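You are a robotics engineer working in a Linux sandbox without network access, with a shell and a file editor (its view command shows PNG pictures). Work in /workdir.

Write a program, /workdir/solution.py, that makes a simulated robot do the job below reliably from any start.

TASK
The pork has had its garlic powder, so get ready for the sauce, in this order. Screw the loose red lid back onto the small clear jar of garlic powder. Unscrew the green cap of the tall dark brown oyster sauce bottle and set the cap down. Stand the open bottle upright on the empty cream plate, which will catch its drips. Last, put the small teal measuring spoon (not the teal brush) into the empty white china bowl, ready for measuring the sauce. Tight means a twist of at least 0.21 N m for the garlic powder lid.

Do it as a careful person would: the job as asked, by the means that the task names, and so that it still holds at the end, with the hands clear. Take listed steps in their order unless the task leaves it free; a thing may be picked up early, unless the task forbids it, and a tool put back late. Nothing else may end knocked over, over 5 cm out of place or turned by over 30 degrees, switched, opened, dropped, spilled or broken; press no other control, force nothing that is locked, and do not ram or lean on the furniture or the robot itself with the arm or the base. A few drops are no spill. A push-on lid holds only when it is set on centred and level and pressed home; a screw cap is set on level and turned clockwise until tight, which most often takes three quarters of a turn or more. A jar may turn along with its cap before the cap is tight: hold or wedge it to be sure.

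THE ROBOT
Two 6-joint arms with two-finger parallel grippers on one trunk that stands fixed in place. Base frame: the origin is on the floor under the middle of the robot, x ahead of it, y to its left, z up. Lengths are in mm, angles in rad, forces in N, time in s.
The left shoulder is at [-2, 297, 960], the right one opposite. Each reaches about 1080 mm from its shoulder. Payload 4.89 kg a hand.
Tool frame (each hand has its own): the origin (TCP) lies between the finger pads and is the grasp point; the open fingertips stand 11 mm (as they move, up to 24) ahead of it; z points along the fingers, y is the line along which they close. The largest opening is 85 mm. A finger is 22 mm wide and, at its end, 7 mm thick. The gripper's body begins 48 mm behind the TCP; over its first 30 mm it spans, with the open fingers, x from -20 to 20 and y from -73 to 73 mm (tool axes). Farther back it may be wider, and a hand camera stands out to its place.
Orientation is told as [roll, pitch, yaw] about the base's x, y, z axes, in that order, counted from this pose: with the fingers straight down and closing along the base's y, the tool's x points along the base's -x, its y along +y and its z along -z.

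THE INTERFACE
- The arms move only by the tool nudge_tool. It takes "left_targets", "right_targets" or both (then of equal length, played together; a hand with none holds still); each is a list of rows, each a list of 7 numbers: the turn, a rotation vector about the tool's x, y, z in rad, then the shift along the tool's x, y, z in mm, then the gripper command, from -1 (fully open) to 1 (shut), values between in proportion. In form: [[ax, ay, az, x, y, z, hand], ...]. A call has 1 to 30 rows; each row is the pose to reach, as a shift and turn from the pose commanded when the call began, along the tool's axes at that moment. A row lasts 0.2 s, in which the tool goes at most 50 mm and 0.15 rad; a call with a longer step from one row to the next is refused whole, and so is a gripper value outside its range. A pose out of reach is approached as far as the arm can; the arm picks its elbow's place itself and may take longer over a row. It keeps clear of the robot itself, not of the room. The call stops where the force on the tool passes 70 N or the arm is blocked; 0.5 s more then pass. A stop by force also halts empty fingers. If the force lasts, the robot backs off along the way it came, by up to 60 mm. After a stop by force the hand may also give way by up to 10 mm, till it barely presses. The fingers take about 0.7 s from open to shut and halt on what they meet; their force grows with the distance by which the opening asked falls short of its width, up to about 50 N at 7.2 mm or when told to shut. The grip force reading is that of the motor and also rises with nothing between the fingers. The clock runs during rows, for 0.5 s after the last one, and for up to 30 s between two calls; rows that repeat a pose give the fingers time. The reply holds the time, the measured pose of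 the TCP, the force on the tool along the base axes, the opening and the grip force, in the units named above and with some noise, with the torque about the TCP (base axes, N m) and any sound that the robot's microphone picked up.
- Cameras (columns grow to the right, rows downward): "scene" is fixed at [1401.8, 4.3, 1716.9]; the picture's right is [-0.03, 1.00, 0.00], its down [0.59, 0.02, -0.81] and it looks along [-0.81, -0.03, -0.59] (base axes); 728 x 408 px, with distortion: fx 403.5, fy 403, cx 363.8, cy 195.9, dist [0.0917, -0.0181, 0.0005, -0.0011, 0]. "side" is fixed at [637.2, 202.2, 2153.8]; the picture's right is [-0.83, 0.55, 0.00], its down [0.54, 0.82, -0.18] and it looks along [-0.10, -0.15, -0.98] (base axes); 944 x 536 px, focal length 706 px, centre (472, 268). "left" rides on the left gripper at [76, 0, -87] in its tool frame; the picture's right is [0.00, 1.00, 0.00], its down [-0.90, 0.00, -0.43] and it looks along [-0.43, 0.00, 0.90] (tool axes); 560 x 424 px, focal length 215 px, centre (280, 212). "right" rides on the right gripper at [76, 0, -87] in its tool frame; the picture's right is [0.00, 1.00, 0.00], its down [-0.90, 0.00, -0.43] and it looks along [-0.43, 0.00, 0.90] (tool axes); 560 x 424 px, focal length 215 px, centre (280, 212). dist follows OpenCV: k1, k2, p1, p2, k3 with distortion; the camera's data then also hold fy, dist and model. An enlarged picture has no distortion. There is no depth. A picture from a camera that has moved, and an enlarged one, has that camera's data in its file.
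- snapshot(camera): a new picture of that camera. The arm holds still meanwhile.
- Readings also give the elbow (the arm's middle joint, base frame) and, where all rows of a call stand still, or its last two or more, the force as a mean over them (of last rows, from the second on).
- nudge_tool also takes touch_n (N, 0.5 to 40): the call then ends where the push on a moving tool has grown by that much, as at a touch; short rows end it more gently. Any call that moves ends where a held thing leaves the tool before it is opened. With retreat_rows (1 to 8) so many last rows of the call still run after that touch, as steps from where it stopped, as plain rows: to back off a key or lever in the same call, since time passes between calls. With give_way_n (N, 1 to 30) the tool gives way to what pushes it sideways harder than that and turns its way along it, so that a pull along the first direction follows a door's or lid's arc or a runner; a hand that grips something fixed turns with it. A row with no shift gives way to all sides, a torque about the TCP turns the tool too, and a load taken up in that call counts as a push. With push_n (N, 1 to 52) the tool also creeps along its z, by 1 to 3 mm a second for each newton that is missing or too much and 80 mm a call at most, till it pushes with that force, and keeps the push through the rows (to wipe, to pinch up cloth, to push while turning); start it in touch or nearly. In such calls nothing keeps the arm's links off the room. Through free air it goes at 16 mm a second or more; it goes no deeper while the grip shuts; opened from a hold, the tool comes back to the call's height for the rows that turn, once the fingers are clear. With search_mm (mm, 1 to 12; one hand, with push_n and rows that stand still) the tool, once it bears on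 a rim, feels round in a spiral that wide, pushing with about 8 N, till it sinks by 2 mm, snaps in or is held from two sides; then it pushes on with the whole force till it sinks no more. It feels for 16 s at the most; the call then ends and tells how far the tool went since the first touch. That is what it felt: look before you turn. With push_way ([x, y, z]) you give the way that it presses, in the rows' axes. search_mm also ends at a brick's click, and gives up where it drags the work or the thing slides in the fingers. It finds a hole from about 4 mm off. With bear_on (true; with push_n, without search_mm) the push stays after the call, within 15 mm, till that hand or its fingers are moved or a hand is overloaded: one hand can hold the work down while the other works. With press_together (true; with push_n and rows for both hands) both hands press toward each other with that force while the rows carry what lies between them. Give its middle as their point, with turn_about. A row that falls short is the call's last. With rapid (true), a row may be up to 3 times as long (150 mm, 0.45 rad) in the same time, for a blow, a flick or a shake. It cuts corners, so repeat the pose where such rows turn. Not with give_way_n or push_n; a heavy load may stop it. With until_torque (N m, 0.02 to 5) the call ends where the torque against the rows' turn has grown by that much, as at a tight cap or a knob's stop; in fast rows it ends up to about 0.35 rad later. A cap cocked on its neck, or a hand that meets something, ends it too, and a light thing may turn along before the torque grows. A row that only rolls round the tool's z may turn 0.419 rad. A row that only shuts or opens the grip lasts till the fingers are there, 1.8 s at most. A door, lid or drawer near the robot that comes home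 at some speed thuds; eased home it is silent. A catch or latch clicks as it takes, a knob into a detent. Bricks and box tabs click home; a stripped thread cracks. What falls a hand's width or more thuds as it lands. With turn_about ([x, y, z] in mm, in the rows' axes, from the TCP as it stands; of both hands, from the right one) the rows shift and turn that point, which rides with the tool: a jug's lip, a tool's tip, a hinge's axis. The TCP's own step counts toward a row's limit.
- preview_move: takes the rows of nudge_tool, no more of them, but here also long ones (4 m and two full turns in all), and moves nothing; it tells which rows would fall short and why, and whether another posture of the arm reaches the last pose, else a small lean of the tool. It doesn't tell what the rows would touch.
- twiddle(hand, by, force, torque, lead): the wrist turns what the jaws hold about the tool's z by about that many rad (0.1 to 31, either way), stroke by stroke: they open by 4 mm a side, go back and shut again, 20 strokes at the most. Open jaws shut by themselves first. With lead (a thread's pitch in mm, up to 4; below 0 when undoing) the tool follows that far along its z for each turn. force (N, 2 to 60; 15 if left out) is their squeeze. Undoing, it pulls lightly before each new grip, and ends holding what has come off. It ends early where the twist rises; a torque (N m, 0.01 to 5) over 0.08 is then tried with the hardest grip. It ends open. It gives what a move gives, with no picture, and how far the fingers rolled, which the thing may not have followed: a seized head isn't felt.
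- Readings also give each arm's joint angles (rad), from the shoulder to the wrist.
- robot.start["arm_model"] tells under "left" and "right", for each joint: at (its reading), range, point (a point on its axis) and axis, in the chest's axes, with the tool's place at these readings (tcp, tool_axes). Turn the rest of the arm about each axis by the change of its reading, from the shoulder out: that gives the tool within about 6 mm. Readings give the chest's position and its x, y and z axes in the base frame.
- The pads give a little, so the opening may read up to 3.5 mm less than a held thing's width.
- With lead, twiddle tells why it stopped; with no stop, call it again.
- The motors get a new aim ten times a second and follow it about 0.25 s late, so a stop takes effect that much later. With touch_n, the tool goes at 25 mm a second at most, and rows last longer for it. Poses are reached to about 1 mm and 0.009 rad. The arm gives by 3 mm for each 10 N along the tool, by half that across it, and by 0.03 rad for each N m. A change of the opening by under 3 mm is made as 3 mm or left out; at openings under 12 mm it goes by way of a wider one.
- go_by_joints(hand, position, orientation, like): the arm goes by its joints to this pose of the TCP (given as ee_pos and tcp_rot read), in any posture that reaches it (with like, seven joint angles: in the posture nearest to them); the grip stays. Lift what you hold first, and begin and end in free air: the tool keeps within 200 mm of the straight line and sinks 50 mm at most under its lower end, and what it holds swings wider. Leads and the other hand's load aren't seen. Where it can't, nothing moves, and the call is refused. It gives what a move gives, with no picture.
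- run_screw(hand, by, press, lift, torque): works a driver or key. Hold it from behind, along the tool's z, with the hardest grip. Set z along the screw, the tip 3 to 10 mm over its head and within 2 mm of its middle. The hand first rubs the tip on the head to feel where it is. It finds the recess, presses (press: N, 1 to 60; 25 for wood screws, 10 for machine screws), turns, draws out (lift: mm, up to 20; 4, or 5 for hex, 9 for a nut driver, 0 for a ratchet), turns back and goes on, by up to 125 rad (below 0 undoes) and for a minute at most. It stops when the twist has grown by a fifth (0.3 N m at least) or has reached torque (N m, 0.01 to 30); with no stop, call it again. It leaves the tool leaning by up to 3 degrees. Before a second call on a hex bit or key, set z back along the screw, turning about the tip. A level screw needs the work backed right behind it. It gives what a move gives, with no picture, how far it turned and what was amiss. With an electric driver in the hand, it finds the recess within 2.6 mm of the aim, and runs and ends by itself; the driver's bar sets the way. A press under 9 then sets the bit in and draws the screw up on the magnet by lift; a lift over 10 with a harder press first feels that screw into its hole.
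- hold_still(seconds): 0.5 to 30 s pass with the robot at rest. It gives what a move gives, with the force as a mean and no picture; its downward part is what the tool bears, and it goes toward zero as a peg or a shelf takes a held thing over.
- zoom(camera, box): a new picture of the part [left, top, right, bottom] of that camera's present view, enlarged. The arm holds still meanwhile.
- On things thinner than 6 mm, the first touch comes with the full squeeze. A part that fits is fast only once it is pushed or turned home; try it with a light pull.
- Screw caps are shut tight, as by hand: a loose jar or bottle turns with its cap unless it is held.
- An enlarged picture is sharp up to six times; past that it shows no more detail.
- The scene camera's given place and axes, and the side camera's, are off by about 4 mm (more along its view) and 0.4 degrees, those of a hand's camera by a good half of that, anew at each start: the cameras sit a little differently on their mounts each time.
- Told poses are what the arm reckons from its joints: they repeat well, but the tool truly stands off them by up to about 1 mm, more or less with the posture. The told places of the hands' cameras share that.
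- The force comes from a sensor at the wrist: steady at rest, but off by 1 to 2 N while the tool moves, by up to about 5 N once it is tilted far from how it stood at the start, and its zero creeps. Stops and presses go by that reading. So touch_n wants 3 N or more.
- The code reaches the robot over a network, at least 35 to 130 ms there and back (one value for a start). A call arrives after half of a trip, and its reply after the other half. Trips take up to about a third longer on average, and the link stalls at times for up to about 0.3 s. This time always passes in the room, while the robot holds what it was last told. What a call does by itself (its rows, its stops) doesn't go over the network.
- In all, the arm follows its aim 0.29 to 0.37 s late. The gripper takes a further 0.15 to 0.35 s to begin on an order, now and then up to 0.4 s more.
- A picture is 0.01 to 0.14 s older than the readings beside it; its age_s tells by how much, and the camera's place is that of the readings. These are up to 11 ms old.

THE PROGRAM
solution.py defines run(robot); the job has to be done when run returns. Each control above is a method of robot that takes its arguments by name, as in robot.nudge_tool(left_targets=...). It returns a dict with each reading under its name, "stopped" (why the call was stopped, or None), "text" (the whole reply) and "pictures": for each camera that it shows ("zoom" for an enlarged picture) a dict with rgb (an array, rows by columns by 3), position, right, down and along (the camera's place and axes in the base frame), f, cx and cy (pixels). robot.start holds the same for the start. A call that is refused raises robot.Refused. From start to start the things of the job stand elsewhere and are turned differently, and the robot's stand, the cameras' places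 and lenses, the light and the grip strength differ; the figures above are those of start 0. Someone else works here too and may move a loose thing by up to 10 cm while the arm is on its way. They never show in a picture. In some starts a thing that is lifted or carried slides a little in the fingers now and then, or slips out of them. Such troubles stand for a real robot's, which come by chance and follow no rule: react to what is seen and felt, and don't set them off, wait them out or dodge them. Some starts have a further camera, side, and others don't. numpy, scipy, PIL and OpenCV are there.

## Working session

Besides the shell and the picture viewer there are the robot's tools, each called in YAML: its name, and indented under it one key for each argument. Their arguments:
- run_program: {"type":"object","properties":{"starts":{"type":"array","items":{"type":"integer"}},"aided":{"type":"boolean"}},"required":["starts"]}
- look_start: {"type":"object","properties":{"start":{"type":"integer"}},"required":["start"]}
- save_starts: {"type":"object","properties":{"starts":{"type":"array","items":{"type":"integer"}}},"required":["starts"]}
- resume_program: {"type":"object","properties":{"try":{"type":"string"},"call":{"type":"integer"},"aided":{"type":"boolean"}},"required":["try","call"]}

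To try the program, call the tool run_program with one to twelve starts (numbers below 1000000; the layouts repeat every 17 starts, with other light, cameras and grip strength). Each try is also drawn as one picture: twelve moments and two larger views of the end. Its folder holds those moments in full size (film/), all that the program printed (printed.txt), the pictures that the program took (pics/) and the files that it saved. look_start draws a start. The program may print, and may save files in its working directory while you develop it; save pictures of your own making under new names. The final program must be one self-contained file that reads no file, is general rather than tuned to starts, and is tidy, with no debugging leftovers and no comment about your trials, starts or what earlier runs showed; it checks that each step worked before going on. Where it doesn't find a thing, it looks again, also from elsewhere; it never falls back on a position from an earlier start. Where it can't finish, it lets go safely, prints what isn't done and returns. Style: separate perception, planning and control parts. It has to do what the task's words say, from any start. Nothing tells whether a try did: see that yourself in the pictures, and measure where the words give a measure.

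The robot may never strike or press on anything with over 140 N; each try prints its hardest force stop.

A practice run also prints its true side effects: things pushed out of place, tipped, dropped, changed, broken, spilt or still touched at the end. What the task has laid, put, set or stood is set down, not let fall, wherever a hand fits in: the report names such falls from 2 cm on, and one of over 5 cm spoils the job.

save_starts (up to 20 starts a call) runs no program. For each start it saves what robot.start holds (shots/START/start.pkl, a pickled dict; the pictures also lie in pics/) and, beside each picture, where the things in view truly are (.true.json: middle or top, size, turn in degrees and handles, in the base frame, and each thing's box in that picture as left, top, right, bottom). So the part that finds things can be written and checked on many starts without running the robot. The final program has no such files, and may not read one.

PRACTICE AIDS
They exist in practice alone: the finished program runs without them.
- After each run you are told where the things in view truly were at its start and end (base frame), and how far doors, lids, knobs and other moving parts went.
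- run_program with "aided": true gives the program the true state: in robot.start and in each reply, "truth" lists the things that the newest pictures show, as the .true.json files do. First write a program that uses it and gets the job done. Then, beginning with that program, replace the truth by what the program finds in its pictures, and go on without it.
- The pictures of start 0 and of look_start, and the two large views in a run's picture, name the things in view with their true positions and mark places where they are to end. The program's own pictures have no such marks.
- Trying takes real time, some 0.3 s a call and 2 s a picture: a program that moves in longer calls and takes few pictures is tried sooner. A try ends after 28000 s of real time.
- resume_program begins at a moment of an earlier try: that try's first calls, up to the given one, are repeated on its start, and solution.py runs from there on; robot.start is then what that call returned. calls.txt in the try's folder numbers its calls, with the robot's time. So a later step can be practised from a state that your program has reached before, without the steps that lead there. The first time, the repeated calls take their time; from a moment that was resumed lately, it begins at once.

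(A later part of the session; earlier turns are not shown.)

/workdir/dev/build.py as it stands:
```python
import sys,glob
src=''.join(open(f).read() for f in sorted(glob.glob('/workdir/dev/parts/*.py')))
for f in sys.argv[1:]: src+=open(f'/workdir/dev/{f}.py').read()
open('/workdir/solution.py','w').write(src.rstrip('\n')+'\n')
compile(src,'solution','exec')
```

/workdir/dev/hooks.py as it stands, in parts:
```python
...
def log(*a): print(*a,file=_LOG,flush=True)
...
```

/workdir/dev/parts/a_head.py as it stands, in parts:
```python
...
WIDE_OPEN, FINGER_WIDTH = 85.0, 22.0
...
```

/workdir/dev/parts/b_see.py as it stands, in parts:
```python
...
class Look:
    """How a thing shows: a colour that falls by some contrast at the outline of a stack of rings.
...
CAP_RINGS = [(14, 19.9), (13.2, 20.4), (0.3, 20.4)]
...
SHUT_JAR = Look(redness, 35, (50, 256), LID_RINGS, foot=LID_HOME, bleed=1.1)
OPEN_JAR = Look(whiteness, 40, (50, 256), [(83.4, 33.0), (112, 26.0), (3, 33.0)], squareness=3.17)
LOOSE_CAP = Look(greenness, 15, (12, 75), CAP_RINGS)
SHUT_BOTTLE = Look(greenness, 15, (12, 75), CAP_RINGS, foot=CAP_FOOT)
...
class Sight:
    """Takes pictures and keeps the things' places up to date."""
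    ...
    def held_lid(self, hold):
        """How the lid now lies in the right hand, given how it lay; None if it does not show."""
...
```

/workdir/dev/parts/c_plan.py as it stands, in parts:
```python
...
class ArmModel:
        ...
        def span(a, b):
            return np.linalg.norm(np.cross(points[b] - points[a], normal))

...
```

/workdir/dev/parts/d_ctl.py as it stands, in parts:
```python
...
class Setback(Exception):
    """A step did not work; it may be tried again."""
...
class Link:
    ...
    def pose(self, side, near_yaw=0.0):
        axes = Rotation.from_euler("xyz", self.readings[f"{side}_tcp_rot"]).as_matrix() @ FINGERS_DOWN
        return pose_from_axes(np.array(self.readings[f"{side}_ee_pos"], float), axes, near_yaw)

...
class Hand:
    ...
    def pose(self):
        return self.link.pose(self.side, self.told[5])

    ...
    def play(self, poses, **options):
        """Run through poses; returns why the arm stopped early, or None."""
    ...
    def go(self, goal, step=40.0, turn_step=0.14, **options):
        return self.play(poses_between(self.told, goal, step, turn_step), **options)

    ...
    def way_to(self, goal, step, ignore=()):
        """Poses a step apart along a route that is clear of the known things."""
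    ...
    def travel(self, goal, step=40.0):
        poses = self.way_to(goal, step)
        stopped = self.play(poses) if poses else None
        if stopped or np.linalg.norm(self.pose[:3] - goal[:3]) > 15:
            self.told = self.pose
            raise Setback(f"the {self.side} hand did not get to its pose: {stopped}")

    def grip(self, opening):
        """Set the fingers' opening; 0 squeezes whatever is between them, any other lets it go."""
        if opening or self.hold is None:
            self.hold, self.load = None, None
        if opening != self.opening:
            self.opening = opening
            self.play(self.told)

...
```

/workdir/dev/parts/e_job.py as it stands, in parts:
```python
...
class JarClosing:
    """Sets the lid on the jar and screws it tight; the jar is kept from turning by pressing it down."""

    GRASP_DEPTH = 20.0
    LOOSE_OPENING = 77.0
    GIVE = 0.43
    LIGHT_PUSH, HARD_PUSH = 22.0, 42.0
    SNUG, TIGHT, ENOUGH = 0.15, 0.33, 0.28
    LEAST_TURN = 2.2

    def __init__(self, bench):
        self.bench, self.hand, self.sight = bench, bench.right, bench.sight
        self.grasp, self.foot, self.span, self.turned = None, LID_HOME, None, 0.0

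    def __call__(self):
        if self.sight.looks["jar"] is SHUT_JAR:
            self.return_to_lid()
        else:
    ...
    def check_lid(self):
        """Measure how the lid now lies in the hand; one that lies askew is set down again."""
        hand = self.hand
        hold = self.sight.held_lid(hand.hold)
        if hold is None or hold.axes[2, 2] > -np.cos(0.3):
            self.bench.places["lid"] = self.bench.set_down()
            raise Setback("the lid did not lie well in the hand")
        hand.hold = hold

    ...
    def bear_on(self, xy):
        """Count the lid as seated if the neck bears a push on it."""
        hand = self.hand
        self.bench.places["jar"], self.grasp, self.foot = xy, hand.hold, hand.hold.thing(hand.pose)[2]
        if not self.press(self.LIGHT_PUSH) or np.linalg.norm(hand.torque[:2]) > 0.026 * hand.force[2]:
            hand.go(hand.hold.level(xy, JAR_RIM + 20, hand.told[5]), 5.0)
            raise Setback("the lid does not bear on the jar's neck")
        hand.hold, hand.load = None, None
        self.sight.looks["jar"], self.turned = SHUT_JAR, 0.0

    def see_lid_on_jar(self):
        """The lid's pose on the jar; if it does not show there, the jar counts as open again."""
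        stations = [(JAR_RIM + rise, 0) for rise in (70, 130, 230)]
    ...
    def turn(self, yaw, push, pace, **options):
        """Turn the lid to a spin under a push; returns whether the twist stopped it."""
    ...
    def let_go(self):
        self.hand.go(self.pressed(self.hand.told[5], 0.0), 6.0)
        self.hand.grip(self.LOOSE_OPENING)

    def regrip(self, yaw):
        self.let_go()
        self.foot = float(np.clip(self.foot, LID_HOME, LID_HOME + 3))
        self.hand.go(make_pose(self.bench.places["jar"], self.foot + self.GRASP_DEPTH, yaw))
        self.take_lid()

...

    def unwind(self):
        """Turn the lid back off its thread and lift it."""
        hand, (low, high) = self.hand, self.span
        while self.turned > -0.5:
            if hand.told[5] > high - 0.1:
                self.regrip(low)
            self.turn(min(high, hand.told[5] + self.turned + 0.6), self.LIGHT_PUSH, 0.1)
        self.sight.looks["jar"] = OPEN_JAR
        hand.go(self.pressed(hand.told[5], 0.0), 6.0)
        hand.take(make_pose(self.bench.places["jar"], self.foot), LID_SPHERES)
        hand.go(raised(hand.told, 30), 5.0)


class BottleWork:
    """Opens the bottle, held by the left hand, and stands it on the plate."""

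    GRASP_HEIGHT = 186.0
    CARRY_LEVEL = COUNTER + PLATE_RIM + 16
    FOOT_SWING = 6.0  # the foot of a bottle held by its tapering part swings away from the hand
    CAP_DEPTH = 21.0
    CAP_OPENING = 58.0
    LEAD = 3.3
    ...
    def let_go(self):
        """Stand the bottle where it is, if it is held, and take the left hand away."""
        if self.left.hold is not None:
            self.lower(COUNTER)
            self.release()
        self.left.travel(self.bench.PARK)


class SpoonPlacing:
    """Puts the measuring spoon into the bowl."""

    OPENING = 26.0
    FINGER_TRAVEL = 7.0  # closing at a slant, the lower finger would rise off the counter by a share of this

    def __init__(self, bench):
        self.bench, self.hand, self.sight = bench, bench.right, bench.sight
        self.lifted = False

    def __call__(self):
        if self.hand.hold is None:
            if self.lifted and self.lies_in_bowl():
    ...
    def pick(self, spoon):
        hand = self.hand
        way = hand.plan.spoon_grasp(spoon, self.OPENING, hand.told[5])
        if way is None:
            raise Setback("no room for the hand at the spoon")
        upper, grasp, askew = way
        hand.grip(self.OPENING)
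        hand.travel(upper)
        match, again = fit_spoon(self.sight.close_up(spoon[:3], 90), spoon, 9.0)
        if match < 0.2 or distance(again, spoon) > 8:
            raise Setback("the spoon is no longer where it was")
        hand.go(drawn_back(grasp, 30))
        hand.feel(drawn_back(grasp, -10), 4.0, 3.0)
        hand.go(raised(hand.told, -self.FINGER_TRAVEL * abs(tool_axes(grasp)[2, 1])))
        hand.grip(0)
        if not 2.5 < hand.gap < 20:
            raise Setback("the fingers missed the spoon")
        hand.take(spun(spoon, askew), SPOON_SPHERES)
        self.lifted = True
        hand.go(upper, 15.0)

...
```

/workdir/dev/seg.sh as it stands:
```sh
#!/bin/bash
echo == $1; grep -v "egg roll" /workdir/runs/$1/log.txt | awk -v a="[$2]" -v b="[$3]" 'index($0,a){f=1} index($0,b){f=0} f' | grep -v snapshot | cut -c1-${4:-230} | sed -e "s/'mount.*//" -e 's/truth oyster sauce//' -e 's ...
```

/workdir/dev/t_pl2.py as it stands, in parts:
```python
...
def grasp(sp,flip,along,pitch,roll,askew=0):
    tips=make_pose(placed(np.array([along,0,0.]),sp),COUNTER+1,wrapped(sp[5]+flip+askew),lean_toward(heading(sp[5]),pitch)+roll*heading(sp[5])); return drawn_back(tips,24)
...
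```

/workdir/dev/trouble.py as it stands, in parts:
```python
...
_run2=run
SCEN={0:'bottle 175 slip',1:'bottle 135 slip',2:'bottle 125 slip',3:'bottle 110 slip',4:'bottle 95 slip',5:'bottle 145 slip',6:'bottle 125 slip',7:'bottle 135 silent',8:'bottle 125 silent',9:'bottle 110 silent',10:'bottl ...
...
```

```bash
cd /workdir; for f in runs/019*/log.txt runs/02[012]*/log.txt; do echo -n "$(echo $f | cut -d/ -f2) "; grep -E "^## (turn|wring)" $f | sed -e 's/## turn/t/' -e 's/## wring/W/' -e 's/np.True_/True/' -e 's/np.False_/False/' -e 's/True/T/' -e 's/False/F/' | tr -d '\n'; echo -n "  foot "; grep "## held_lid" $f | tail -1 | cut -c13-45;  done
```

```text
019_start100 t (F, 149)t (T, 252)t (T, 258)W (T, 258)  foot (([-1.2 , -0.73, 20.2 ]), ([  0. 
019_start101 t (F, 143)t (T, 250)t (T, 264)W (T, 264)  foot (([ 0.22, -1.09, 19.8 ]), ([  0. 
019_start102 t (F, 109)t (F, 218)t (T, 251)t (T, 262)W (T, 262)  foot (([-0.95,  0.3 , 20.1 ]), ([  0. 
019_start103 t (F, 149)t (T, 251)t (T, 258)W (T, 258)  foot (([ 1.21, -0.91, 19.99]), ([  0. 
019_start104 t (F, 109)t (F, 218)t (T, 254)t (T, 257)W (T, 257)  foot (([-0.33,  0.32, 20.  ]), ([  0. 
019_start105 t (F, 149)t (T, 253)t (T, 265)W (T, 265)  foot (([-1.46, -0.34, 20.2 ]), ([ -0. 
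019_start106 t (F, 149)t (T, 257)t (T, 264)W (T, 264)  foot (([-2.8 , -0.11, 20.11]), ([ -0. 
019_start107 t (F, 120)t (F, 241)t (T, 252)t (T, 260)W (T, 260)  foot (([ 1.9 , -0.32, 20.5 ]), ([  0. 
019_start108 t (F, 126)t (T, 251)t (T, 262)W (T, 262)  foot (([-1.19, -0.63, 19.7 ]), ([ -0. 
019_start109 t (F, 143)t (T, 253)t (T, 262)W (T, 262)  foot (([ 0.01, -1.08, 20.1 ]), ([ -0. 
019_start110 t (F, 23)t (F, 160)t (T, 252)t (T, 260)W (T, 260)  foot (([ 0.19,  0.73, 20.4 ]), ([ -0. 
019_start111 t (F, 109)t (F, 218)t (T, 251)t (T, 256)W (T, 256)  foot (([ 1.21, -0.88, 20.1 ]), ([  0. 
020_start51 t (F, 109)t (F, 218)t (T, 253)t (T, 260)W (T, 260)  foot (([-0.52, -0.49, 20.09]), ([ -0. 
020_start52 t (F, 23)t (F, 172)t (T, 275)t (T, 282)W (T, 282)  foot (([-1.1 ,  1.5 , 22.14]), ([ -2.8
020_start53 t (F, 40)t (F, 80)t (F, 120)t (F, 160)t (F, 201)t (F, 241)t (T, 252)t (T, 259)W (T, 259)  foot (([-0.67, -0.55, 14.39]), ([  0. 
020_start54 t (F, 143)t (T, 251)t (T, 259)W (T, 259)  foot (([-1.21,  0.2 , 20.2 ]), ([  0. 
020_start55 t (F, 149)t (T, 252)t (T, 264)W (T, 264)  foot (([-1.27, -0.23, 20.  ]), ([ -0. 
020_start56 t (F, 126)t (T, 250)t (T, 262)W (T, 262)  foot (([ 0.71,  0.77, 20.  ]), ([  0. 
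020_start58 t (F, 149)t (T, 251)t (T, 258)W (T, 258)  foot (([-0.58,  0.37, 20.4 ]), ([  0. 
020_start60 t (F, 109)t (F, 218)t (T, 253)t (T, 260)W (T, 260)  foot (([-1.56,  0.7 , 19.5 ]), ([ -0. 
020_start62 t (F, 149)t (T, 251)t (T, 258)W (T, 258)  foot (([ 0.19, -0.66, 19.9 ]), ([ -0. 
020_start64 t (F, 132)t (T, 256)t (T, 264)W (T, 264)  foot (([-1.05,  0.22, 14.6 ]), ([ -0. 
020_start65   foot 020_start66 t (F, 149)t (T, 252)t (T, 259)W (T, 259)  foot (([ 1.24, -0.4 , 20.  ]), ([  0. 
021_start68 t (F, 115)t (F, 229)t (T, 252)t (T, 259)W (T, 259)  foot (([ 0.57,  0.2 , 20.9 ]), ([ -0. 
021_start69 t (F, 149)t (T, 250)t (T, 261)W (T, 261)  foot (([-0.67,  0.43, 19.8 ]), ([  0. 
021_start70 t (F, 109)t (F, 218)t (T, 252)t (T, 259)W (T, 259)  foot (([ 1.07, -1.25, 20.5 ]), ([ -0. 
021_start71 t (F, 143)t (T, 253)t (T, 261)W (T, 261)  foot (([ 0.59, -0.68, 19.8 ]), ([  0. 
021_start72 t (F, 149)t (T, 254)t (T, 260)W (T, 260)  foot (([ 0.14, -0.99, 20.3 ]), ([  0. 
021_start73 t (F, 126)t (T, 251)t (T, 262)W (T, 262)  foot (([-0.98, -0.1 , 20.1 ]), ([  0. 
021_start74 t (F, 126)t (T, 251)t (T, 263)W (T, 263)  foot (([-0.3 ,  0.21, 17.56]), ([  0. 
021_start75 t (F, 144)t (T, 252)t (T, 258)W (T, 258)  foot (([-0.83,  0.39, 19.9 ]), ([  0. 
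021_start76 t (F, 23)t (F, 172)t (T, 253)t (T, 257)W (T, 257)  foot (([-0.17, -0.03, 19.9 ]), ([ -0. 
021_start77 t (F, 109)t (F, 218)t (T, 252)t (T, 261)W (T, 261)  foot (([-0.08, -0.47, 20.4 ]), ([  0. 
021_start78 t (F, 149)t (T, 252)t (T, 261)W (T, 261)  foot (([-1.77, -0.25, 19.6 ]), ([ -0. 
021_start80 t (F, 138)t (T, 252)t (T, 258)W (T, 258)  foot (([-0.29,  0.64, 20.4 ]), ([ -0. 
022_start85 t (F, 109)t (F, 218)t (T, 252)t (T, 260)W (T, 260)  foot (([-0.4 , -1.19, 20.11]), ([  0. 
022_start86 t (F, 149)t (T, 251)t (T, 263)W (T, 263)  foot (([-1.13,  0.73, 19.7 ]), ([ -0. 
022_start87 t (T, 1)t (F, -17)t (F, -34)  foot (([-1.27,  0.  ,  7.94]), ([ -0. 
022_start88 t (F, 149)t (T, 256)t (T, 267)W (T, 267)  foot (([-0.52, -0.56, 20.2 ]), ([  0. 
022_start89 t (F, 149)t (T, 254)t (T, 262)W (T, 262)  foot (([ 1.15, -0.21, 19.3 ]), ([  0. 
022_start90 t (F, 126)t (F, 252)t (T, 254)t (T, 262)W (T, 262)  foot (([-2.27,  0.19, 20.2 ]), ([  0. 
022_start91 t (F, 132)t (T, 251)t (T, 257)W (T, 257)  foot (([-1.34,  0.39, 20.  ]), ([ -0. 
022_start92 t (F, 143)t (T, 254)t (T, 265)W (T, 265)  foot (([-0.63,  0.12, 19.9 ]), ([  0. 
022_start93 t (F, 23)t (F, 160)t (T, 255)t (T, 264)W (T, 264)  foot (([-1.4 , -0.58, 19.8 ]), ([  0. 
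022_start94 t (F, 120)t (F, 241)t (T, 252)t (T, 256)W (T, 256)  foot (([ 0.64, -0.75, 20.1 ]), ([  0. 
022_start95 t (F, 149)t (T, 251)t (T, 262)W (T, 262)  foot (([ 0.56, -0.96, 20.19]), ([  0. 
022_start97 t (F, 138)t (T, 254)t (T, 262)W (T, 262)  foot (([-0.5 , -0.28, 20.2 ]), ([  0. 
```

```bash
cd /workdir/dev; python3 - <<'EOF'
import re
def sub(f,a,b):
    s=open(f).read(); assert s.count(a)==1,(f,a,s.count(a)); open(f,'w').write(s.replace(a,b))
e='parts/e_job.py'
sub(e,"    LEAST_TURN = 2.2\n","    LEAST_TURN = 3.7\n")
sub(e,'''one that lies askew is set down again."""
        hand = self.hand
        hold = self.sight.held_lid(hand.hold)
        if hold is None or hold.axes[2, 2] > -np.cos(0.3):''','''one that lies askew or too deep is set down again."""
        hand = self.hand
        hold = self.sight.held_lid(hand.hold)
        if hold is None or hold.axes[2, 2] > -np.cos(0.3) or hold.foot[2] < 7:''')
sub(e,'''        self.sight.looks["jar"], self.turned = SHUT_JAR, 0.0
''','''        self.sight.looks["jar"], self.turned = SHUT_JAR, 0.0
        if abs(self.grasp.foot[2] - self.GRASP_DEPTH) > 3:  # fingers that reach past the lid catch on the jar
            self.regrip(self.span[1])
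''')
s=open(e).read()
i=s.index("    def unwind(self):"); j=s.index("class BottleWork")
s=s[:i]+'''    def unwind(self):
        """Turn the lid back to the start of its thread and let it settle there."""
        low, high = self.span
        while self.turned > -0.3:
            self.regrip(low)
            if self.turn(min(high, low + self.turned + 0.4), self.HARD_PUSH, 0.1, until_torque=self.TIGHT):
                break
        self.turned = max(self.turned, 0.0)
        self.let_go()


'''+s[j:]
open(e,'w').write(s)
sub(e,"    OPENING = 26.0\n    FINGER_TRAVEL","    OPENING = 26.0\n    FINGER_TRAVEL")
sub(e,'''        hand.grip(self.OPENING)
        hand.travel(upper)
        match''','''        hand.grip(self.OPENING + FINGER_WIDTH * abs(askew))
        hand.travel(upper)
        match''')
sub('parts/b_see.py',"LOOSE_CAP = Look(greenness, 15, (12, 75), CAP_RINGS)","LOOSE_CAP = Look(greenness, 15, (12, 75), CAP_RINGS, usual=0.7)")
sub('parts/d_ctl.py','''        poses = self.way_to(goal, step)
        stopped = self.play(poses) if poses else None
        if stopped or np.linalg.norm(self.pose[:3] - goal[:3]) > 15:
            self.told = self.pose
            raise Setback(f"the {self.side} hand did not get to its pose: {stopped}")
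''','''        """Go to a pose by a clear route, and make up for what the tool then stands off it."""
        poses = self.way_to(goal, step)
        stopped = self.play(poses) if poses else None
        off = self.pose[:3] - goal[:3]
        if stopped or np.linalg.norm(off) > 15:
            self.told = self.pose
            raise Setback(f"the {self.side} hand did not get to its pose: {stopped}")
        if np.linalg.norm(off) > 1.2:
            self.told[:3] = self.pose[:3]
            self.go(goal)
''')
EOF
cat trouble.py | head -80
```

```text
# ---- artificial troubles (dev only) ----
_run2=run
SCEN={0:'bottle 175 slip',1:'bottle 135 slip',2:'bottle 125 slip',3:'bottle 110 slip',4:'bottle 95 slip',5:'bottle 145 slip',6:'bottle 125 slip',7:'bottle 135 silent',8:'bottle 125 silent',9:'bottle 110 silent',10:'bottle 55 slip',12:'bottle 210 slip',11:'',13:'',14:'',15:'',16:''}
def run(robot):
    import glob as _g
    T={x['name']:x for x in robot.start['truth']}
    best=None
    for n in range(17):
        U={}
        for f in _g.glob(f'/workdir/shots/{n}/pics/*.true.json'):
            for x in _json.load(open(f))['things']: U[x['name']]=x
        d=sum(np.linalg.norm(np.subtract(U[k]['centre'],T[k]['centre'])) for k in ('oyster sauce bottle','flowered plate','white bowl') if k in T and k in U)
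        if best is None or d<best[0]: best=(d,n)
    sc=SCEN[best[1]].split(); print('scenario',sc,best); done=[]
    if sc and sc[0]=='move':
        name=sc[1]
        off={'lid':(0,70),'jar':(10,-75),'bottle':(-20,-45),'plate':(-50,20),'bowl':(-70,0),'spoon':(50,0)}[name]
        if 'small' in sc: off=(10,-22)
        off=np.array(off,float)
        if name=='spoon':
            f=SpoonPlacing.locate
            def g(s):
                r=f(s)
                if not done: done.append(1); r=r.copy(); r[:2]+=off; log('!! TROUBLE',sc)
                return r
            SpoonPlacing.locate=g
        else:
            f=Bench.locate
            def g(s,nm,vp,calibrating=False):
                if nm==name and not done and (name=='bowl' or 'early' in sc):
                    done.append(1); s.places[nm]=s.places[nm]+off; log('!! TROUBLE',sc)
                r=f(s,nm,vp,calibrating)
                if nm==name and not done and not(nm=='lid' and calibrating):
                    done.append(1); r=r.copy(); r[:2]+=off; s.places[nm]=r[:2].copy(); log('!! TROUBLE',sc)
                return r
            Bench.locate=g
    if sc and sc[0]=='drop':
        spheres={'lid':LID_SPHERES,'cap':CAP_SPHERES,'spoon':SPOON_SPHERES}[sc[1]]
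        f=Hand.travel
        def g(s,goal,step=40.0):
            if s.hold is not None and s.side=='right' and not done and len(s.load)==len(spheres) and s.load[0,3]==spheres[0,3]:
                done.append(1); poses=s.way_to(goal,step)
                k={'lid':len(poses)//2 if 'high' in sc else 1,'cap':len(poses)//2 if 'high' in sc else len(poses)-1,'spoon':len(poses)//3}[sc[1]]
                s.play(poses[:max(k,1)]); log('!! TROUBLE',sc,s.told)
                o=1-2*min(s.gap+8,85)/85
                s.link.call('nudge_tool',right_targets=[[0,0,0,0,0,0,o]]*3)
                s.link.call('nudge_tool',right_targets=[[0,0,0,0,0,0,1]]*3)
            return f(s,goal,step)
        Hand.travel=g
    if sc and sc[0]=='bottle':
        f=Hand.go
        def g(s,goal,step=40.0,turn_step=0.14,**o):
            if s.side=='left' and s.hold is not None and step==18.0 and not done and distance(goal,s.plan.places['plate'])<float(sc[1]):
                done.append(1); poses=poses_between(s.told,goal,step,turn_step); rows=s.rows(poses); rows[0][6]=1-2*(s.gap+6)/85
                log('!! TROUBLE',sc,distance(s.told,s.plan.places['plate']),distance(goal,s.plan.places['plate']))
                s.link.call('nudge_tool',left_targets=rows+[rows[-1]]); s.told=goal.copy()
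                if sc[2]=='slip': s.hold=s.load=None; raise Slip('artificial')
                return None
            return f(s,goal,step,turn_step,**o)
        Hand.go=g
    _run2(robot)
```

```bash
cd /workdir/dev; python3 - <<'EOF'
s=open('trouble.py').read()
import re
s=re.sub(r"SCEN=\{.*\}\n","SCEN={n:'' for n in range(17)}; SCEN.update({1:'early',4:'tilt 0.12',5:'tilt 0.07'})\n",s,1)
s=s.replace("    _run2(robot)","""    if sc and sc[0]=='early':
        JarClosing.LEAST_TURN=5.0; fu=JarClosing.unwind
        def gu(s): JarClosing.LEAST_TURN=3.7; log('!! TROUBLE unwind'); return fu(s)
        JarClosing.unwind=gu
    if sc and sc[0]=='tilt':
        fh=Sight.held_lid
        def gh(s,hold):
            h=fh(s,done[0] if done else hold)
            if h is not None:
                done[:]=[copy.copy(h)]; h.axes=Rotation.from_rotvec([float(sc[1]),0,0]).as_matrix()@h.axes
            return h
        Sight.held_lid=gh
    _run2(robot)""")
open('trouble.py','w').write(s)
EOF
cd ..; python3 dev/build.py hooks dev_run trouble
```

```text
<stdin>:3: DeprecationWarning: 'count' is passed as positional argument
```

run_program:
  starts: [87,85,92,120,123,124]
  aided: true

```text
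start 87: the program ran to its end; ended at 334 s after 207 calls; force stops 0; side effects: none; picture: runs/024_start87/film.png
truly, at the start (base frame, mm): garlic powder jar middle [517.0, -116.0, 970.0], turned -84.0 degrees; oyster sauce bottle middle [544.0, -17.0, 1061.0], turned 101.0 degrees; flowered plate middle [750.0, 130.0, 926.0], turned 90.0 degrees; teal measuring spoon middle [857.0, -357.0, 917.0], turned -96.0 degrees; white bowl middle [825.0, -90.0, 957.0], turned 90.0 degrees; oyster sauce cap middle [544.0, -17.0, 1204.0], turned 101.0 degrees
truly, at the end (base frame, mm): garlic powder jar middle [518.0, -116.0, 970.0], turned -84.0 degrees; oyster sauce bottle middle [748.0, 134.0, 1066.0], turned 97.0 degrees; flowered plate middle [750.0, 130.0, 926.0], turned 90.0 degrees; teal measuring spoon middle [827.0, -89.0, 949.0], turned -103.0 degrees; white bowl middle [825.0, -90.0, 957.0], turned 90.0 degrees; garlic powder lid middle [518.0, -116.0, 1021.0], turned -168.0 degrees; oyster sauce cap middle [661.0, -109.0, 921.0], turned 13.0 degrees; frosted glass bowl middle [624.0, -430.0, 992.0], turned 90.0 degrees
scenario [] (np.float64(0.0), 2)
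!! [35] the lid did not lie well in the hand
!! [145] what the left hand held has slipped out
!! [147] what the left hand held has slipped out
!! [148] what the left hand held has slipped out
!! [149] the bottle is no longer between the fingers
calls 207 t 334.1

start 85: the program ran to its end; ended at 61 s after 41 calls; force stops 0; side effects: none; picture: runs/024_start85/film.png
truly, at the start (base frame, mm): garlic powder jar middle [485.0, -65.0, 970.0], turned 105.0 degrees; oyster sauce bottle middle [469.0, 41.0, 1061.0], turned -1.0 degrees; flowered plate middle [750.0, 230.0, 926.0], turned 90.0 degrees; teal measuring spoon middle [854.0, -282.0, 917.0], turned 1.0 degrees; white bowl middle [825.0, 10.0, 957.0], turned 90.0 degrees; oyster sauce cap middle [469.0, 41.0, 1204.0], turned -1.0 degrees
truly, at the end (base frame, mm): garlic powder jar middle [485.0, -65.0, 970.0], turned 105.0 degrees; oyster sauce bottle middle [469.0, 41.0, 1061.0], turned -1.0 degrees; flowered plate middle [750.0, 230.0, 926.0], turned 90.0 degrees; teal measuring spoon middle [854.0, -282.0, 917.0], turned 1.0 degrees; white bowl middle [825.0, 10.0, 957.0], turned 90.0 degrees; oyster sauce cap middle [469.0, 41.0, 1204.0], turned -1.0 degrees; frosted glass bowl middle [624.0, -330.0, 992.0], turned 90.0 degrees; garlic powder lid middle [661.0, -7.0, 922.0], turned 102.0 degrees; cutting board middle [566.0, -322.0, 922.0], turned 99.0 degrees
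scenario [] (np.float64(0.0), 0)
!! [33] no room to turn the lid
!! [34] no room to turn the lid
!! [34] no room to turn the lid
!! [34] no room to turn the lid
!! [34] no room to turn the lid
!! [34] no room to turn the lid
Not done: screwing the lid onto the garlic powder jar; unscrewing the oyster sauce cap; setting the cap down; standing the bottle on the plate; putting the spoon into the bowl (no room to turn the lid).
calls 41 t 60.5

start 92: the program ran to its end; ended at 233 s after 140 calls; force stops 0; side effects: none; picture: runs/024_start92/film.png
truly, at the start (base frame, mm): garlic powder jar middle [494.0, -41.0, 970.0], turned -134.0 degrees; oyster sauce bottle middle [618.0, 68.0, 1061.0], turned 139.0 degrees; flowered plate middle [800.0, 180.0, 926.0], turned 90.0 degrees; teal measuring spoon middle [925.0, -284.0, 917.0], turned 96.0 degrees; white bowl middle [875.0, -40.0, 957.0], turned 90.0 degrees; oyster sauce cap middle [618.0, 68.0, 1204.0], turned 139.0 degrees
truly, at the end (base frame, mm): garlic powder jar middle [493.0, -41.0, 970.0], turned -131.0 degrees; oyster sauce bottle middle [808.0, 181.0, 1066.0], turned 137.0 degrees; flowered plate middle [800.0, 180.0, 926.0], turned 90.0 degrees; teal measuring spoon middle [884.0, -48.0, 953.0], turned 138.0 degrees; white bowl middle [875.0, -40.0, 957.0], turned 90.0 degrees; garlic powder lid middle [493.0, -41.0, 1021.0], turned -81.0 degrees; oyster sauce cap middle [710.0, -59.0, 921.0], turned 24.0 degrees; frosted glass bowl middle [674.0, -380.0, 992.0], turned 90.0 degrees
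truly, parts that move: kitchen scale tare button slides from 0 (shut) to 2 (open) mm: -0 at the start, -0 to -0 on the way, -0 at the end
scenario [] (np.float64(0.0), 7)
calls 140 t 232.6

start 120: the program ran to its end; ended at 384 s after 208 calls; force stops 0; side effects: none; picture: runs/024_start120/film.png
truly, at the start (base frame, mm): garlic powder jar middle [435.0, -115.0, 970.0], turned 105.0 degrees; oyster sauce bottle middle [432.0, 15.0, 1061.0], turned 94.0 degrees; flowered plate middle [700.0, 180.0, 926.0], turned 90.0 degrees; teal measuring spoon middle [788.0, -177.0, 917.0], turned 3.0 degrees; white bowl middle [775.0, -40.0, 957.0], turned 90.0 degrees; oyster sauce cap middle [432.0, 15.0, 1204.0], turned 94.0 degrees; frosted glass bowl middle [574.0, -380.0, 992.0], turned 90.0 degrees
truly, at the end (base frame, mm): garlic powder jar middle [388.0, -104.0, 970.0], turned 151.0 degrees; oyster sauce bottle middle [699.0, 184.0, 1066.0], turned 95.0 degrees; flowered plate middle [700.0, 180.0, 926.0], turned 90.0 degrees; teal measuring spoon middle [778.0, -42.0, 961.0], turned -48.0 degrees; white bowl middle [775.0, -40.0, 957.0], turned 90.0 degrees; garlic powder lid middle [388.0, -104.0, 1021.0], turned 16.0 degrees; oyster sauce cap middle [608.0, -61.0, 921.0], turned -23.0 degrees; frosted glass bowl middle [574.0, -380.0, 992.0], turned 90.0 degrees
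truly, parts that move: kitchen scale tare button slides from 0 (shut) to 2 (open) mm: -0 at the start, -0 to -0 on the way, -0 at the end
scenario ['early'] (np.float64(0.0), 1)
!! [60] the lid went on cocked
!! [72] the fingers missed the lid on the jar
!! [135] what the left hand held has slipped out
!! [176] what the right hand held has slipped out
calls 208 t 384.2

start 123: the program ran to its end; ended at 245 s after 140 calls; force stops 0; side effects: none; picture: runs/024_start123/film.png
truly, at the start (base frame, mm): garlic powder jar middle [441.0, -76.0, 970.0], turned 75.0 degrees; oyster sauce bottle middle [467.0, 47.0, 1061.0], turned 155.0 degrees; flowered plate middle [700.0, 180.0, 926.0], turned 90.0 degrees; teal measuring spoon middle [816.0, -381.0, 917.0], turned -84.0 degrees; white bowl middle [775.0, -40.0, 957.0], turned 90.0 degrees; oyster sauce cap middle [467.0, 47.0, 1204.0], turned 155.0 degrees
truly, at the end (base frame, mm): garlic powder jar middle [439.0, -78.0, 970.0], turned 50.0 degrees; oyster sauce bottle middle [702.0, 180.0, 1066.0], turned 155.0 degrees; flowered plate middle [700.0, 180.0, 926.0], turned 90.0 degrees; teal measuring spoon middle [776.0, -40.0, 948.0], turned -111.0 degrees; white bowl middle [775.0, -40.0, 957.0], turned 90.0 degrees; garlic powder lid middle [439.0, -78.0, 1021.0], turned 158.0 degrees; oyster sauce cap middle [615.0, -58.0, 921.0], turned 38.0 degrees; frosted glass bowl middle [574.0, -380.0, 992.0], turned 90.0 degrees
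scenario ['tilt', '0.12'] (np.float64(0.0), 4)
calls 140 t 244.8

start 124: the program ran to its end; ended at 244 s after 142 calls; force stops 0; side effects: none; picture: runs/024_start124/film.png
truly, at the start (base frame, mm): garlic powder jar middle [487.0, -66.0, 970.0], turned 12.0 degrees; oyster sauce bottle middle [490.0, 51.0, 1061.0], turned -148.0 degrees; flowered plate middle [700.0, 180.0, 926.0], turned 90.0 degrees; teal measuring spoon middle [785.0, -318.0, 917.0], turned 142.0 degrees; white bowl middle [775.0, -40.0, 957.0], turned 90.0 degrees; oyster sauce cap middle [490.0, 51.0, 1204.0], turned -148.0 degrees
truly, at the end (base frame, mm): garlic powder jar middle [486.0, -68.0, 970.0], turned -15.0 degrees; oyster sauce bottle middle [706.0, 178.0, 1066.0], turned -143.0 degrees; flowered plate middle [700.0, 180.0, 926.0], turned 90.0 degrees; teal measuring spoon middle [781.0, -42.0, 953.0], turned 151.0 degrees; white bowl middle [775.0, -40.0, 957.0], turned 90.0 degrees; garlic powder lid middle [486.0, -68.0, 1021.0], turned -103.0 degrees; oyster sauce cap middle [612.0, -61.0, 921.0], turned 119.0 degrees; frosted glass bowl middle [574.0, -380.0, 992.0], turned 90.0 degrees
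scenario ['tilt', '0.07'] (np.float64(0.0), 5)
calls 142 t 244.0
```

```bash
cd /workdir; dev/seg.sh 024_start85 22 41 200; dev/seg.sh 024_start120 46 84 200
```

```text
== 024_start85
  [22] zoom right measure lid
## measure ('lid', ([659.78,  -9.79, 914.  ,   0.  ,   0.  ,   0.  ]), 'sup', 1.01, 'truth', ([660., -10., 922.]), 
## watch {'lid': [660.0, -10.0], 'bottle': [468.0, 46.0], 'plate': [747.0, 235.0], 'bowl': [824.0, 14.0], 'pork bowl': [624.0, -331.0], 'jar': [681.0, -248.0]}
  [26] t39.0 r n1 p[659.8 -10.6 1029.1] r[0.0 0.002 0.215] F[0.2 -0.3 0.1] T[0.04 0.02 -0.01] g85.2/0.0   
  [27] t39.9 r n1 p[660.4 -9.4 1030.1] r[0.0 0.002 0.215] F[0.2 -0.3 -0.2] T[0.05 0.03 0.0] g85.2/0.0   
  [28] zoom right measure lid
## measure ('lid', ([659.69,  -9.72, 914.  ,   0.  ,   0.  ,   0.  ]), 'sup', 0.98, 'truth', ([660., -10., 922.]), 
  [29] t41.3 r n2 p[659.7 -9.3 979.7] r[0.0 0.002 0.215] F[0.1 -0.1 0.7] T[0.01 0.02 0.0] g85.2/0.0   
  [30] zoom right measure lid
## measure ('lid', ([660.02,  -9.72, 914.  ,   0.  ,   0.  ,   0.  ]), 'sup', 1.0, 'truth', ([660., -10., 922.]), 
  [31] t44.7 r n12 p[660.0 -9.2 933.7] r[0.0 0.002 0.215] F[0.1 -0.1 0.5] T[0.02 0.01 0.0] g85.2/0.0 {'touch_n': 5.0}  
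  [32] t46.8 r n1 p[659.9 -9.2 933.8] r[0.0 0.002 0.215] F[0.3 -0.4 0.3] T[0.07 0.03 0.0] g63.2/49.3   
      lid [660.0, -9.0, 922.0] -> [660.0, -9.0, 944.0] {'yaw': 90.0, 'tilt': 0}
  [33] t48.0 r n2 p[660.2 -9.2 955.4] r[0.0 0.002 0.215] F[0.2 -0.3 0.0] T[0.05 0.01 -0.02] g63.2/49.3   
!! SETBACK no room to turn the lid
      lid [660.0, -9.0, 944.0] -> [660.0, -9.0, 995.0] {'yaw': 90.0, 'tilt': 0}
  [34] t49.5 r n4 p[660.0 -9.2 1006.2] r[0.0 0.002 0.215] F[0.2 0.0 0.2] T[0.02 0.02 -0.01] g63.2/49.7   
!! SETBACK no room to turn the lid
!! SETBACK no room to turn the lid
!! SETBACK no room to turn the lid
!! SETBACK no room to turn the lid
!! SETBACK no room to turn the lid
      lid [660.0, -9.0, 995.0] -> [661.0, -7.0, 947.0] {'yaw': 102.0, 'tilt': 0}
  [36] t51.1 r n2 p[661.2 -6.7 958.6] r[0.0 0.005 0.417] F[0.1 -0.2 0.7] T[0.04 0.0 0.01] g63.2/49.2   
      lid [661.0, -7.0, 947.0] -> [661.0, -7.0, 922.0] {'yaw': 102.0, 'tilt': 0}
  [37] t54.0 r n13 p[661.4 -6.6 933.7] r[0.0 0.005 0.415] F[-0.4 -0.2 2.0] T[0.05 -0.02 0.0] g63.2/49.8 {'touch_n': 4.0} row 12 : touch 
  [38] t55.6 r n1 p[661.4 -6.6 933.7] r[0.002 0.005 0.415] F[0.4 0.3 0.7] T[-0.03 0.04 0.0] g82.0/0.0   
  [39] t56.9 r n3 p[661.4 -6.7 983.4] r[0.002 0.005 0.415] F[0.1 0.3 0.0] T[-0.03 0.0 -0.02] g82.0/0.1   
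## set_down [661.57  -7.11]
  [40] t58.0 l n1 p[379.9 380.2 1329.8] r[0.0 -0.002 0.0] F[0.0 -0.3 0.3] T[0.02 0.05 0.0] g85.2/0.0   
== 024_start120
  [46] t79.7 r n26 p[434.6 -112.8 1031.8] r[0.0 0.0 0.361] F[-0.4 0.0 0.6] T[0.0 -0.03 0.0] g63.5/59.8 {'until_torque': 0.15} row 22 : the torque grew by the amount asked 
## turn (True, 266)
!! TROUBLE unwind
  [47] t80.8 r n1 p[434.2 -113.8 1032.1] r[0.0 0.0 0.368] F[-0.2 0.1 -0.6] T[0.01 -0.02 0.0] g63.5/59.3   
  [48] t82.2 r n1 p[434.2 -113.8 1032.6] r[0.0 0.0 0.368] F[0.1 -0.2 -0.4] T[0.06 0.01 -0.01] g77.2/0.0   
  [49] t83.8 r n4 p[434.2 -113.8 1032.5] r[0.0 0.0 -0.192] F[-0.8 0.9 -0.5] T[-0.11 -0.11 0.0] g77.2/0.0   
  [50] t86.3 r n1 p[433.9 -113.9 1032.6] r[0.0 0.0 -0.192] F[-0.7 0.2 -0.6] T[-0.04 -0.07 -0.01] g63.9/59.8   
  [51] t87.9 r n4 p[434.2 -113.7 1032.4] r[0.0 -0.004 -0.192] F[-6.4 -3.3 41.6] T[-0.23 0.25 0.0] g63.9/61.6   
      lid [436.0, -115.0, 1021.0] -> [436.0, -113.0, 1023.0] {'yaw': 99.0, 'tilt': 0}
  [52] t94.7 r n26 p[437.0 -113.4 1034.2] r[-0.007 0.007 2.4] F[3.1 -4.3 45.4] T[-0.12 0.36 -0.13] g63.9/60.6 {'until_torque': 0.33}  
## turn (False, 117)
      lid [436.0, -113.0, 1023.0] -> [433.0, -113.0, 1023.0] {'yaw': 99.0, 'tilt': 0}
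  [53] t96.3 r n4 p[435.0 -113.4 1034.5] r[-0.005 0.002 2.407] F[1.7 0.4 3.3] T[-0.08 -0.13 -0.03] g63.9/60.6   
  [54] t98.4 r n1 p[435.0 -113.4 1034.5] r[-0.005 0.002 2.407] F[-0.3 0.6 -0.5] T[-0.06 -0.04 -0.02] g77.5/0.1   
  [55] t103.0 r n19 p[433.8 -113.7 1032.8] r[0.0 -0.002 -0.19] F[0.1 -0.3 -0.2] T[0.06 0.01 0.0] g77.5/0.0   
  [56] t105.3 r n1 p[433.7 -113.8 1033.2] r[0.002 -0.003 -0.19] F[-0.5 -0.4 0.0] T[0.06 -0.04 -0.01] g63.5/59.9   
  [57] t107.0 r n4 p[434.0 -113.7 1032.9] r[0.002 -0.003 -0.19] F[-5.5 -3.8 42.6] T[-0.12 0.42 -0.01] g63.5/60.7   
  [58] t113.6 r n25 p[434.7 -112.7 1033.9] r[-0.002 -0.005 2.241] F[-3.7 -1.4 43.6] T[0.0 0.38 -0.27] g63.5/60.4 {'until_torque': 0.33}  
## turn (False, -23)
  [59] t115.2 r n4 p[434.2 -113.6 1034.4] r[0.0 -0.004 2.248] F[0.1 0.5 2.1] T[0.08 -0.09 -0.02] g63.5/60.4   
  [60] t116.6 r n1 p[434.3 -113.5 1033.3] r[0.0 -0.004 2.248] F[-0.6 -0.2 -0.4] T[0.05 -0.08 -0.02] g77.5/0.1   
!! SETBACK the lid went on cocked
  [61] t118.2 r n4 p[433.9 -113.9 1082.7] r[0.0 -0.004 2.248] F[-0.9 -0.4 -0.9] T[0.06 -0.1 -0.04] g77.5/0.1   
  [62] t119.9 r n4 p[433.9 -113.8 1095.5] r[0.0 -0.002 2.808] F[-0.3 0.3 -0.3] T[-0.04 -0.04 -0.03] g77.5/0.1   
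  [63] zoom right measure jar
## measure ('jar', ([ 432.3 , -112.77, 1013.  ,    0.  ,    0.  ,    0.  ]), 'sup', 1.1, 'truth', ([ 434., -114.,  970.]), 
  [64] t121.2 r n1 p[432.8 -112.8 1071.1] r[0.0 -0.002 2.909] F[0.0 0.0 -0.5] T[0.01 0.01 0.0] g77.5/0.1   
  [65] t124.0 r n10 p[432.9 -112.5 1032.4] r[0.0 -0.002 2.909] F[-0.2 0.5 0.6] T[-0.06 -0.02 0.0] g77.5/0.2 {'touch_n': 5.0}  
  [66] t126.3 r n1 p[432.9 -112.5 1032.6] r[0.0 -0.002 2.911] F[-0.2 0.3 0.4] T[-0.02 -0.04 0.0] g63.5/59.8   
  [67] t127.5 r n2 p[433.0 -112.4 1032.5] r[0.0 0.0 2.911] F[-3.0 -1.6 21.7] T[-0.08 0.12 0.0] g63.5/59.7   
  [68] t134.7 r n27 p[434.7 -112.9 1031.3] r[-0.003 -0.009 0.318] F[2.8 -3.1 17.6] T[-0.11 -0.04 0.05] g63.5/59.9 {'until_torque': 0.15}  
## turn (False, 149)
      lid [433.0, -114.0, 1023.0] -> [430.0, -114.0, 1023.0] {'yaw': 90.0, 'tilt': 0}
  [69] t135.9 r n2 p[432.3 -112.6 1031.6] r[0.0 -0.003 0.316] F[-0.2 0.0 -1.0] T[0.03 -0.02 -0.01] g63.5/59.2   
      jar [431.0, -114.0, 971.0] -> [436.0, -123.0, 972.0] {'yaw': 95.0, 'tilt': 4}
      lid [430.0, -114.0, 1023.0] -> [434.0, -119.0, 1025.0] {'yaw': 89.0, 'tilt': 4}
  [70] t137.4 r n1 p[432.5 -112.5 1033.0] r[0.0 -0.003 0.316] F[0.1 -0.3 -0.9] T[0.02 0.0 -0.02] g77.2/0.5   
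      jar [436.0, -123.0, 972.0] -> [403.0, -89.0, 970.0] {'yaw': 166.0, 'tilt': 0}
      lid [434.0, -119.0, 1025.0] -> [403.0, -89.0, 1023.0] {'yaw': 160.0, 'tilt': 0}
  [71] t142.0 r n19 p[432.8 -112.6 1032.6] r[-0.004 0.002 2.913] F[-0.1 0.3 -0.2] T[0.02 -0.09 -0.03] g77.2/0.1   
      jar [403.0, -89.0, 970.0] -> [391.0, -104.0, 970.0] {'yaw': 150.0, 'tilt': 0}
      lid [403.0, -89.0, 1023.0] -> [391.0, -104.0, 1023.0] {'yaw': 144.0, 'tilt': 0}
  [72] t143.8 r n1 p[432.9 -112.6 1032.9] r[0.003 0.0 2.913] F[-0.6 0.3 -0.4] T[-0.04 -0.11 -0.01] g0.0/49.0   
!! SETBACK the fingers missed the lid on the jar
  [73] t145.5 r n1 p[432.9 -112.6 1032.9] r[0.003 0.0 2.913] F[-0.8 0.5 -0.6] T[-0.07 -0.11 0.01] g18.0/0.0   
  [74] t147.1 r n4 p[432.4 -112.7 1082.8] r[0.003 0.0 2.913] F[0.1 0.9 -0.8] T[-0.11 0.02 -0.03] g18.0/0.0   
  [75] t148.9 r n1 p[432.4 -112.7 1082.8] r[0.003 0.0 2.913] F[-0.2 0.9 -0.9] T[-0.11 -0.04 -0.03] g76.9/0.1   
  [76] t151.8 r n10 p[432.7 -112.7 1095.9] r[0.002 -0.002 1.614] F[-0.3 -0.4 -0.8] T[0.08 -0.04 -0.03] g76.9/0.0   
  [77] zoom right measure jar
## measure ('jar', None, 'sup', 0.0, 'truth', ([ 391., -104.,  970.]), 
## search ('jar', ([ 389.11, -101.49]), ([ 391., -104.,  970.]))
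  [81] t156.2 r n13 p[389.6 -102.2 1095.9] r[0.002 0.002 -3.007] F[-0.5 -0.4 0.2] T[0.09 -0.08 -0.02] g76.9/0.2   
  [82] zoom right measure jar
## measure ('jar', ([ 389.24, -102.84, 1013.  ,    0.  ,    0.  ,    0.  ]), 'sup', 1.02, 'truth', ([ 391., -104.,  970.]), 
  [83] t158.7 r n7 p[389.5 -102.6 1070.8] r[0.0 0.0 2.477] F[-0.9 0.4 -0.5] T[-0.03 -0.14 0.0] g76.9/0.0   
```

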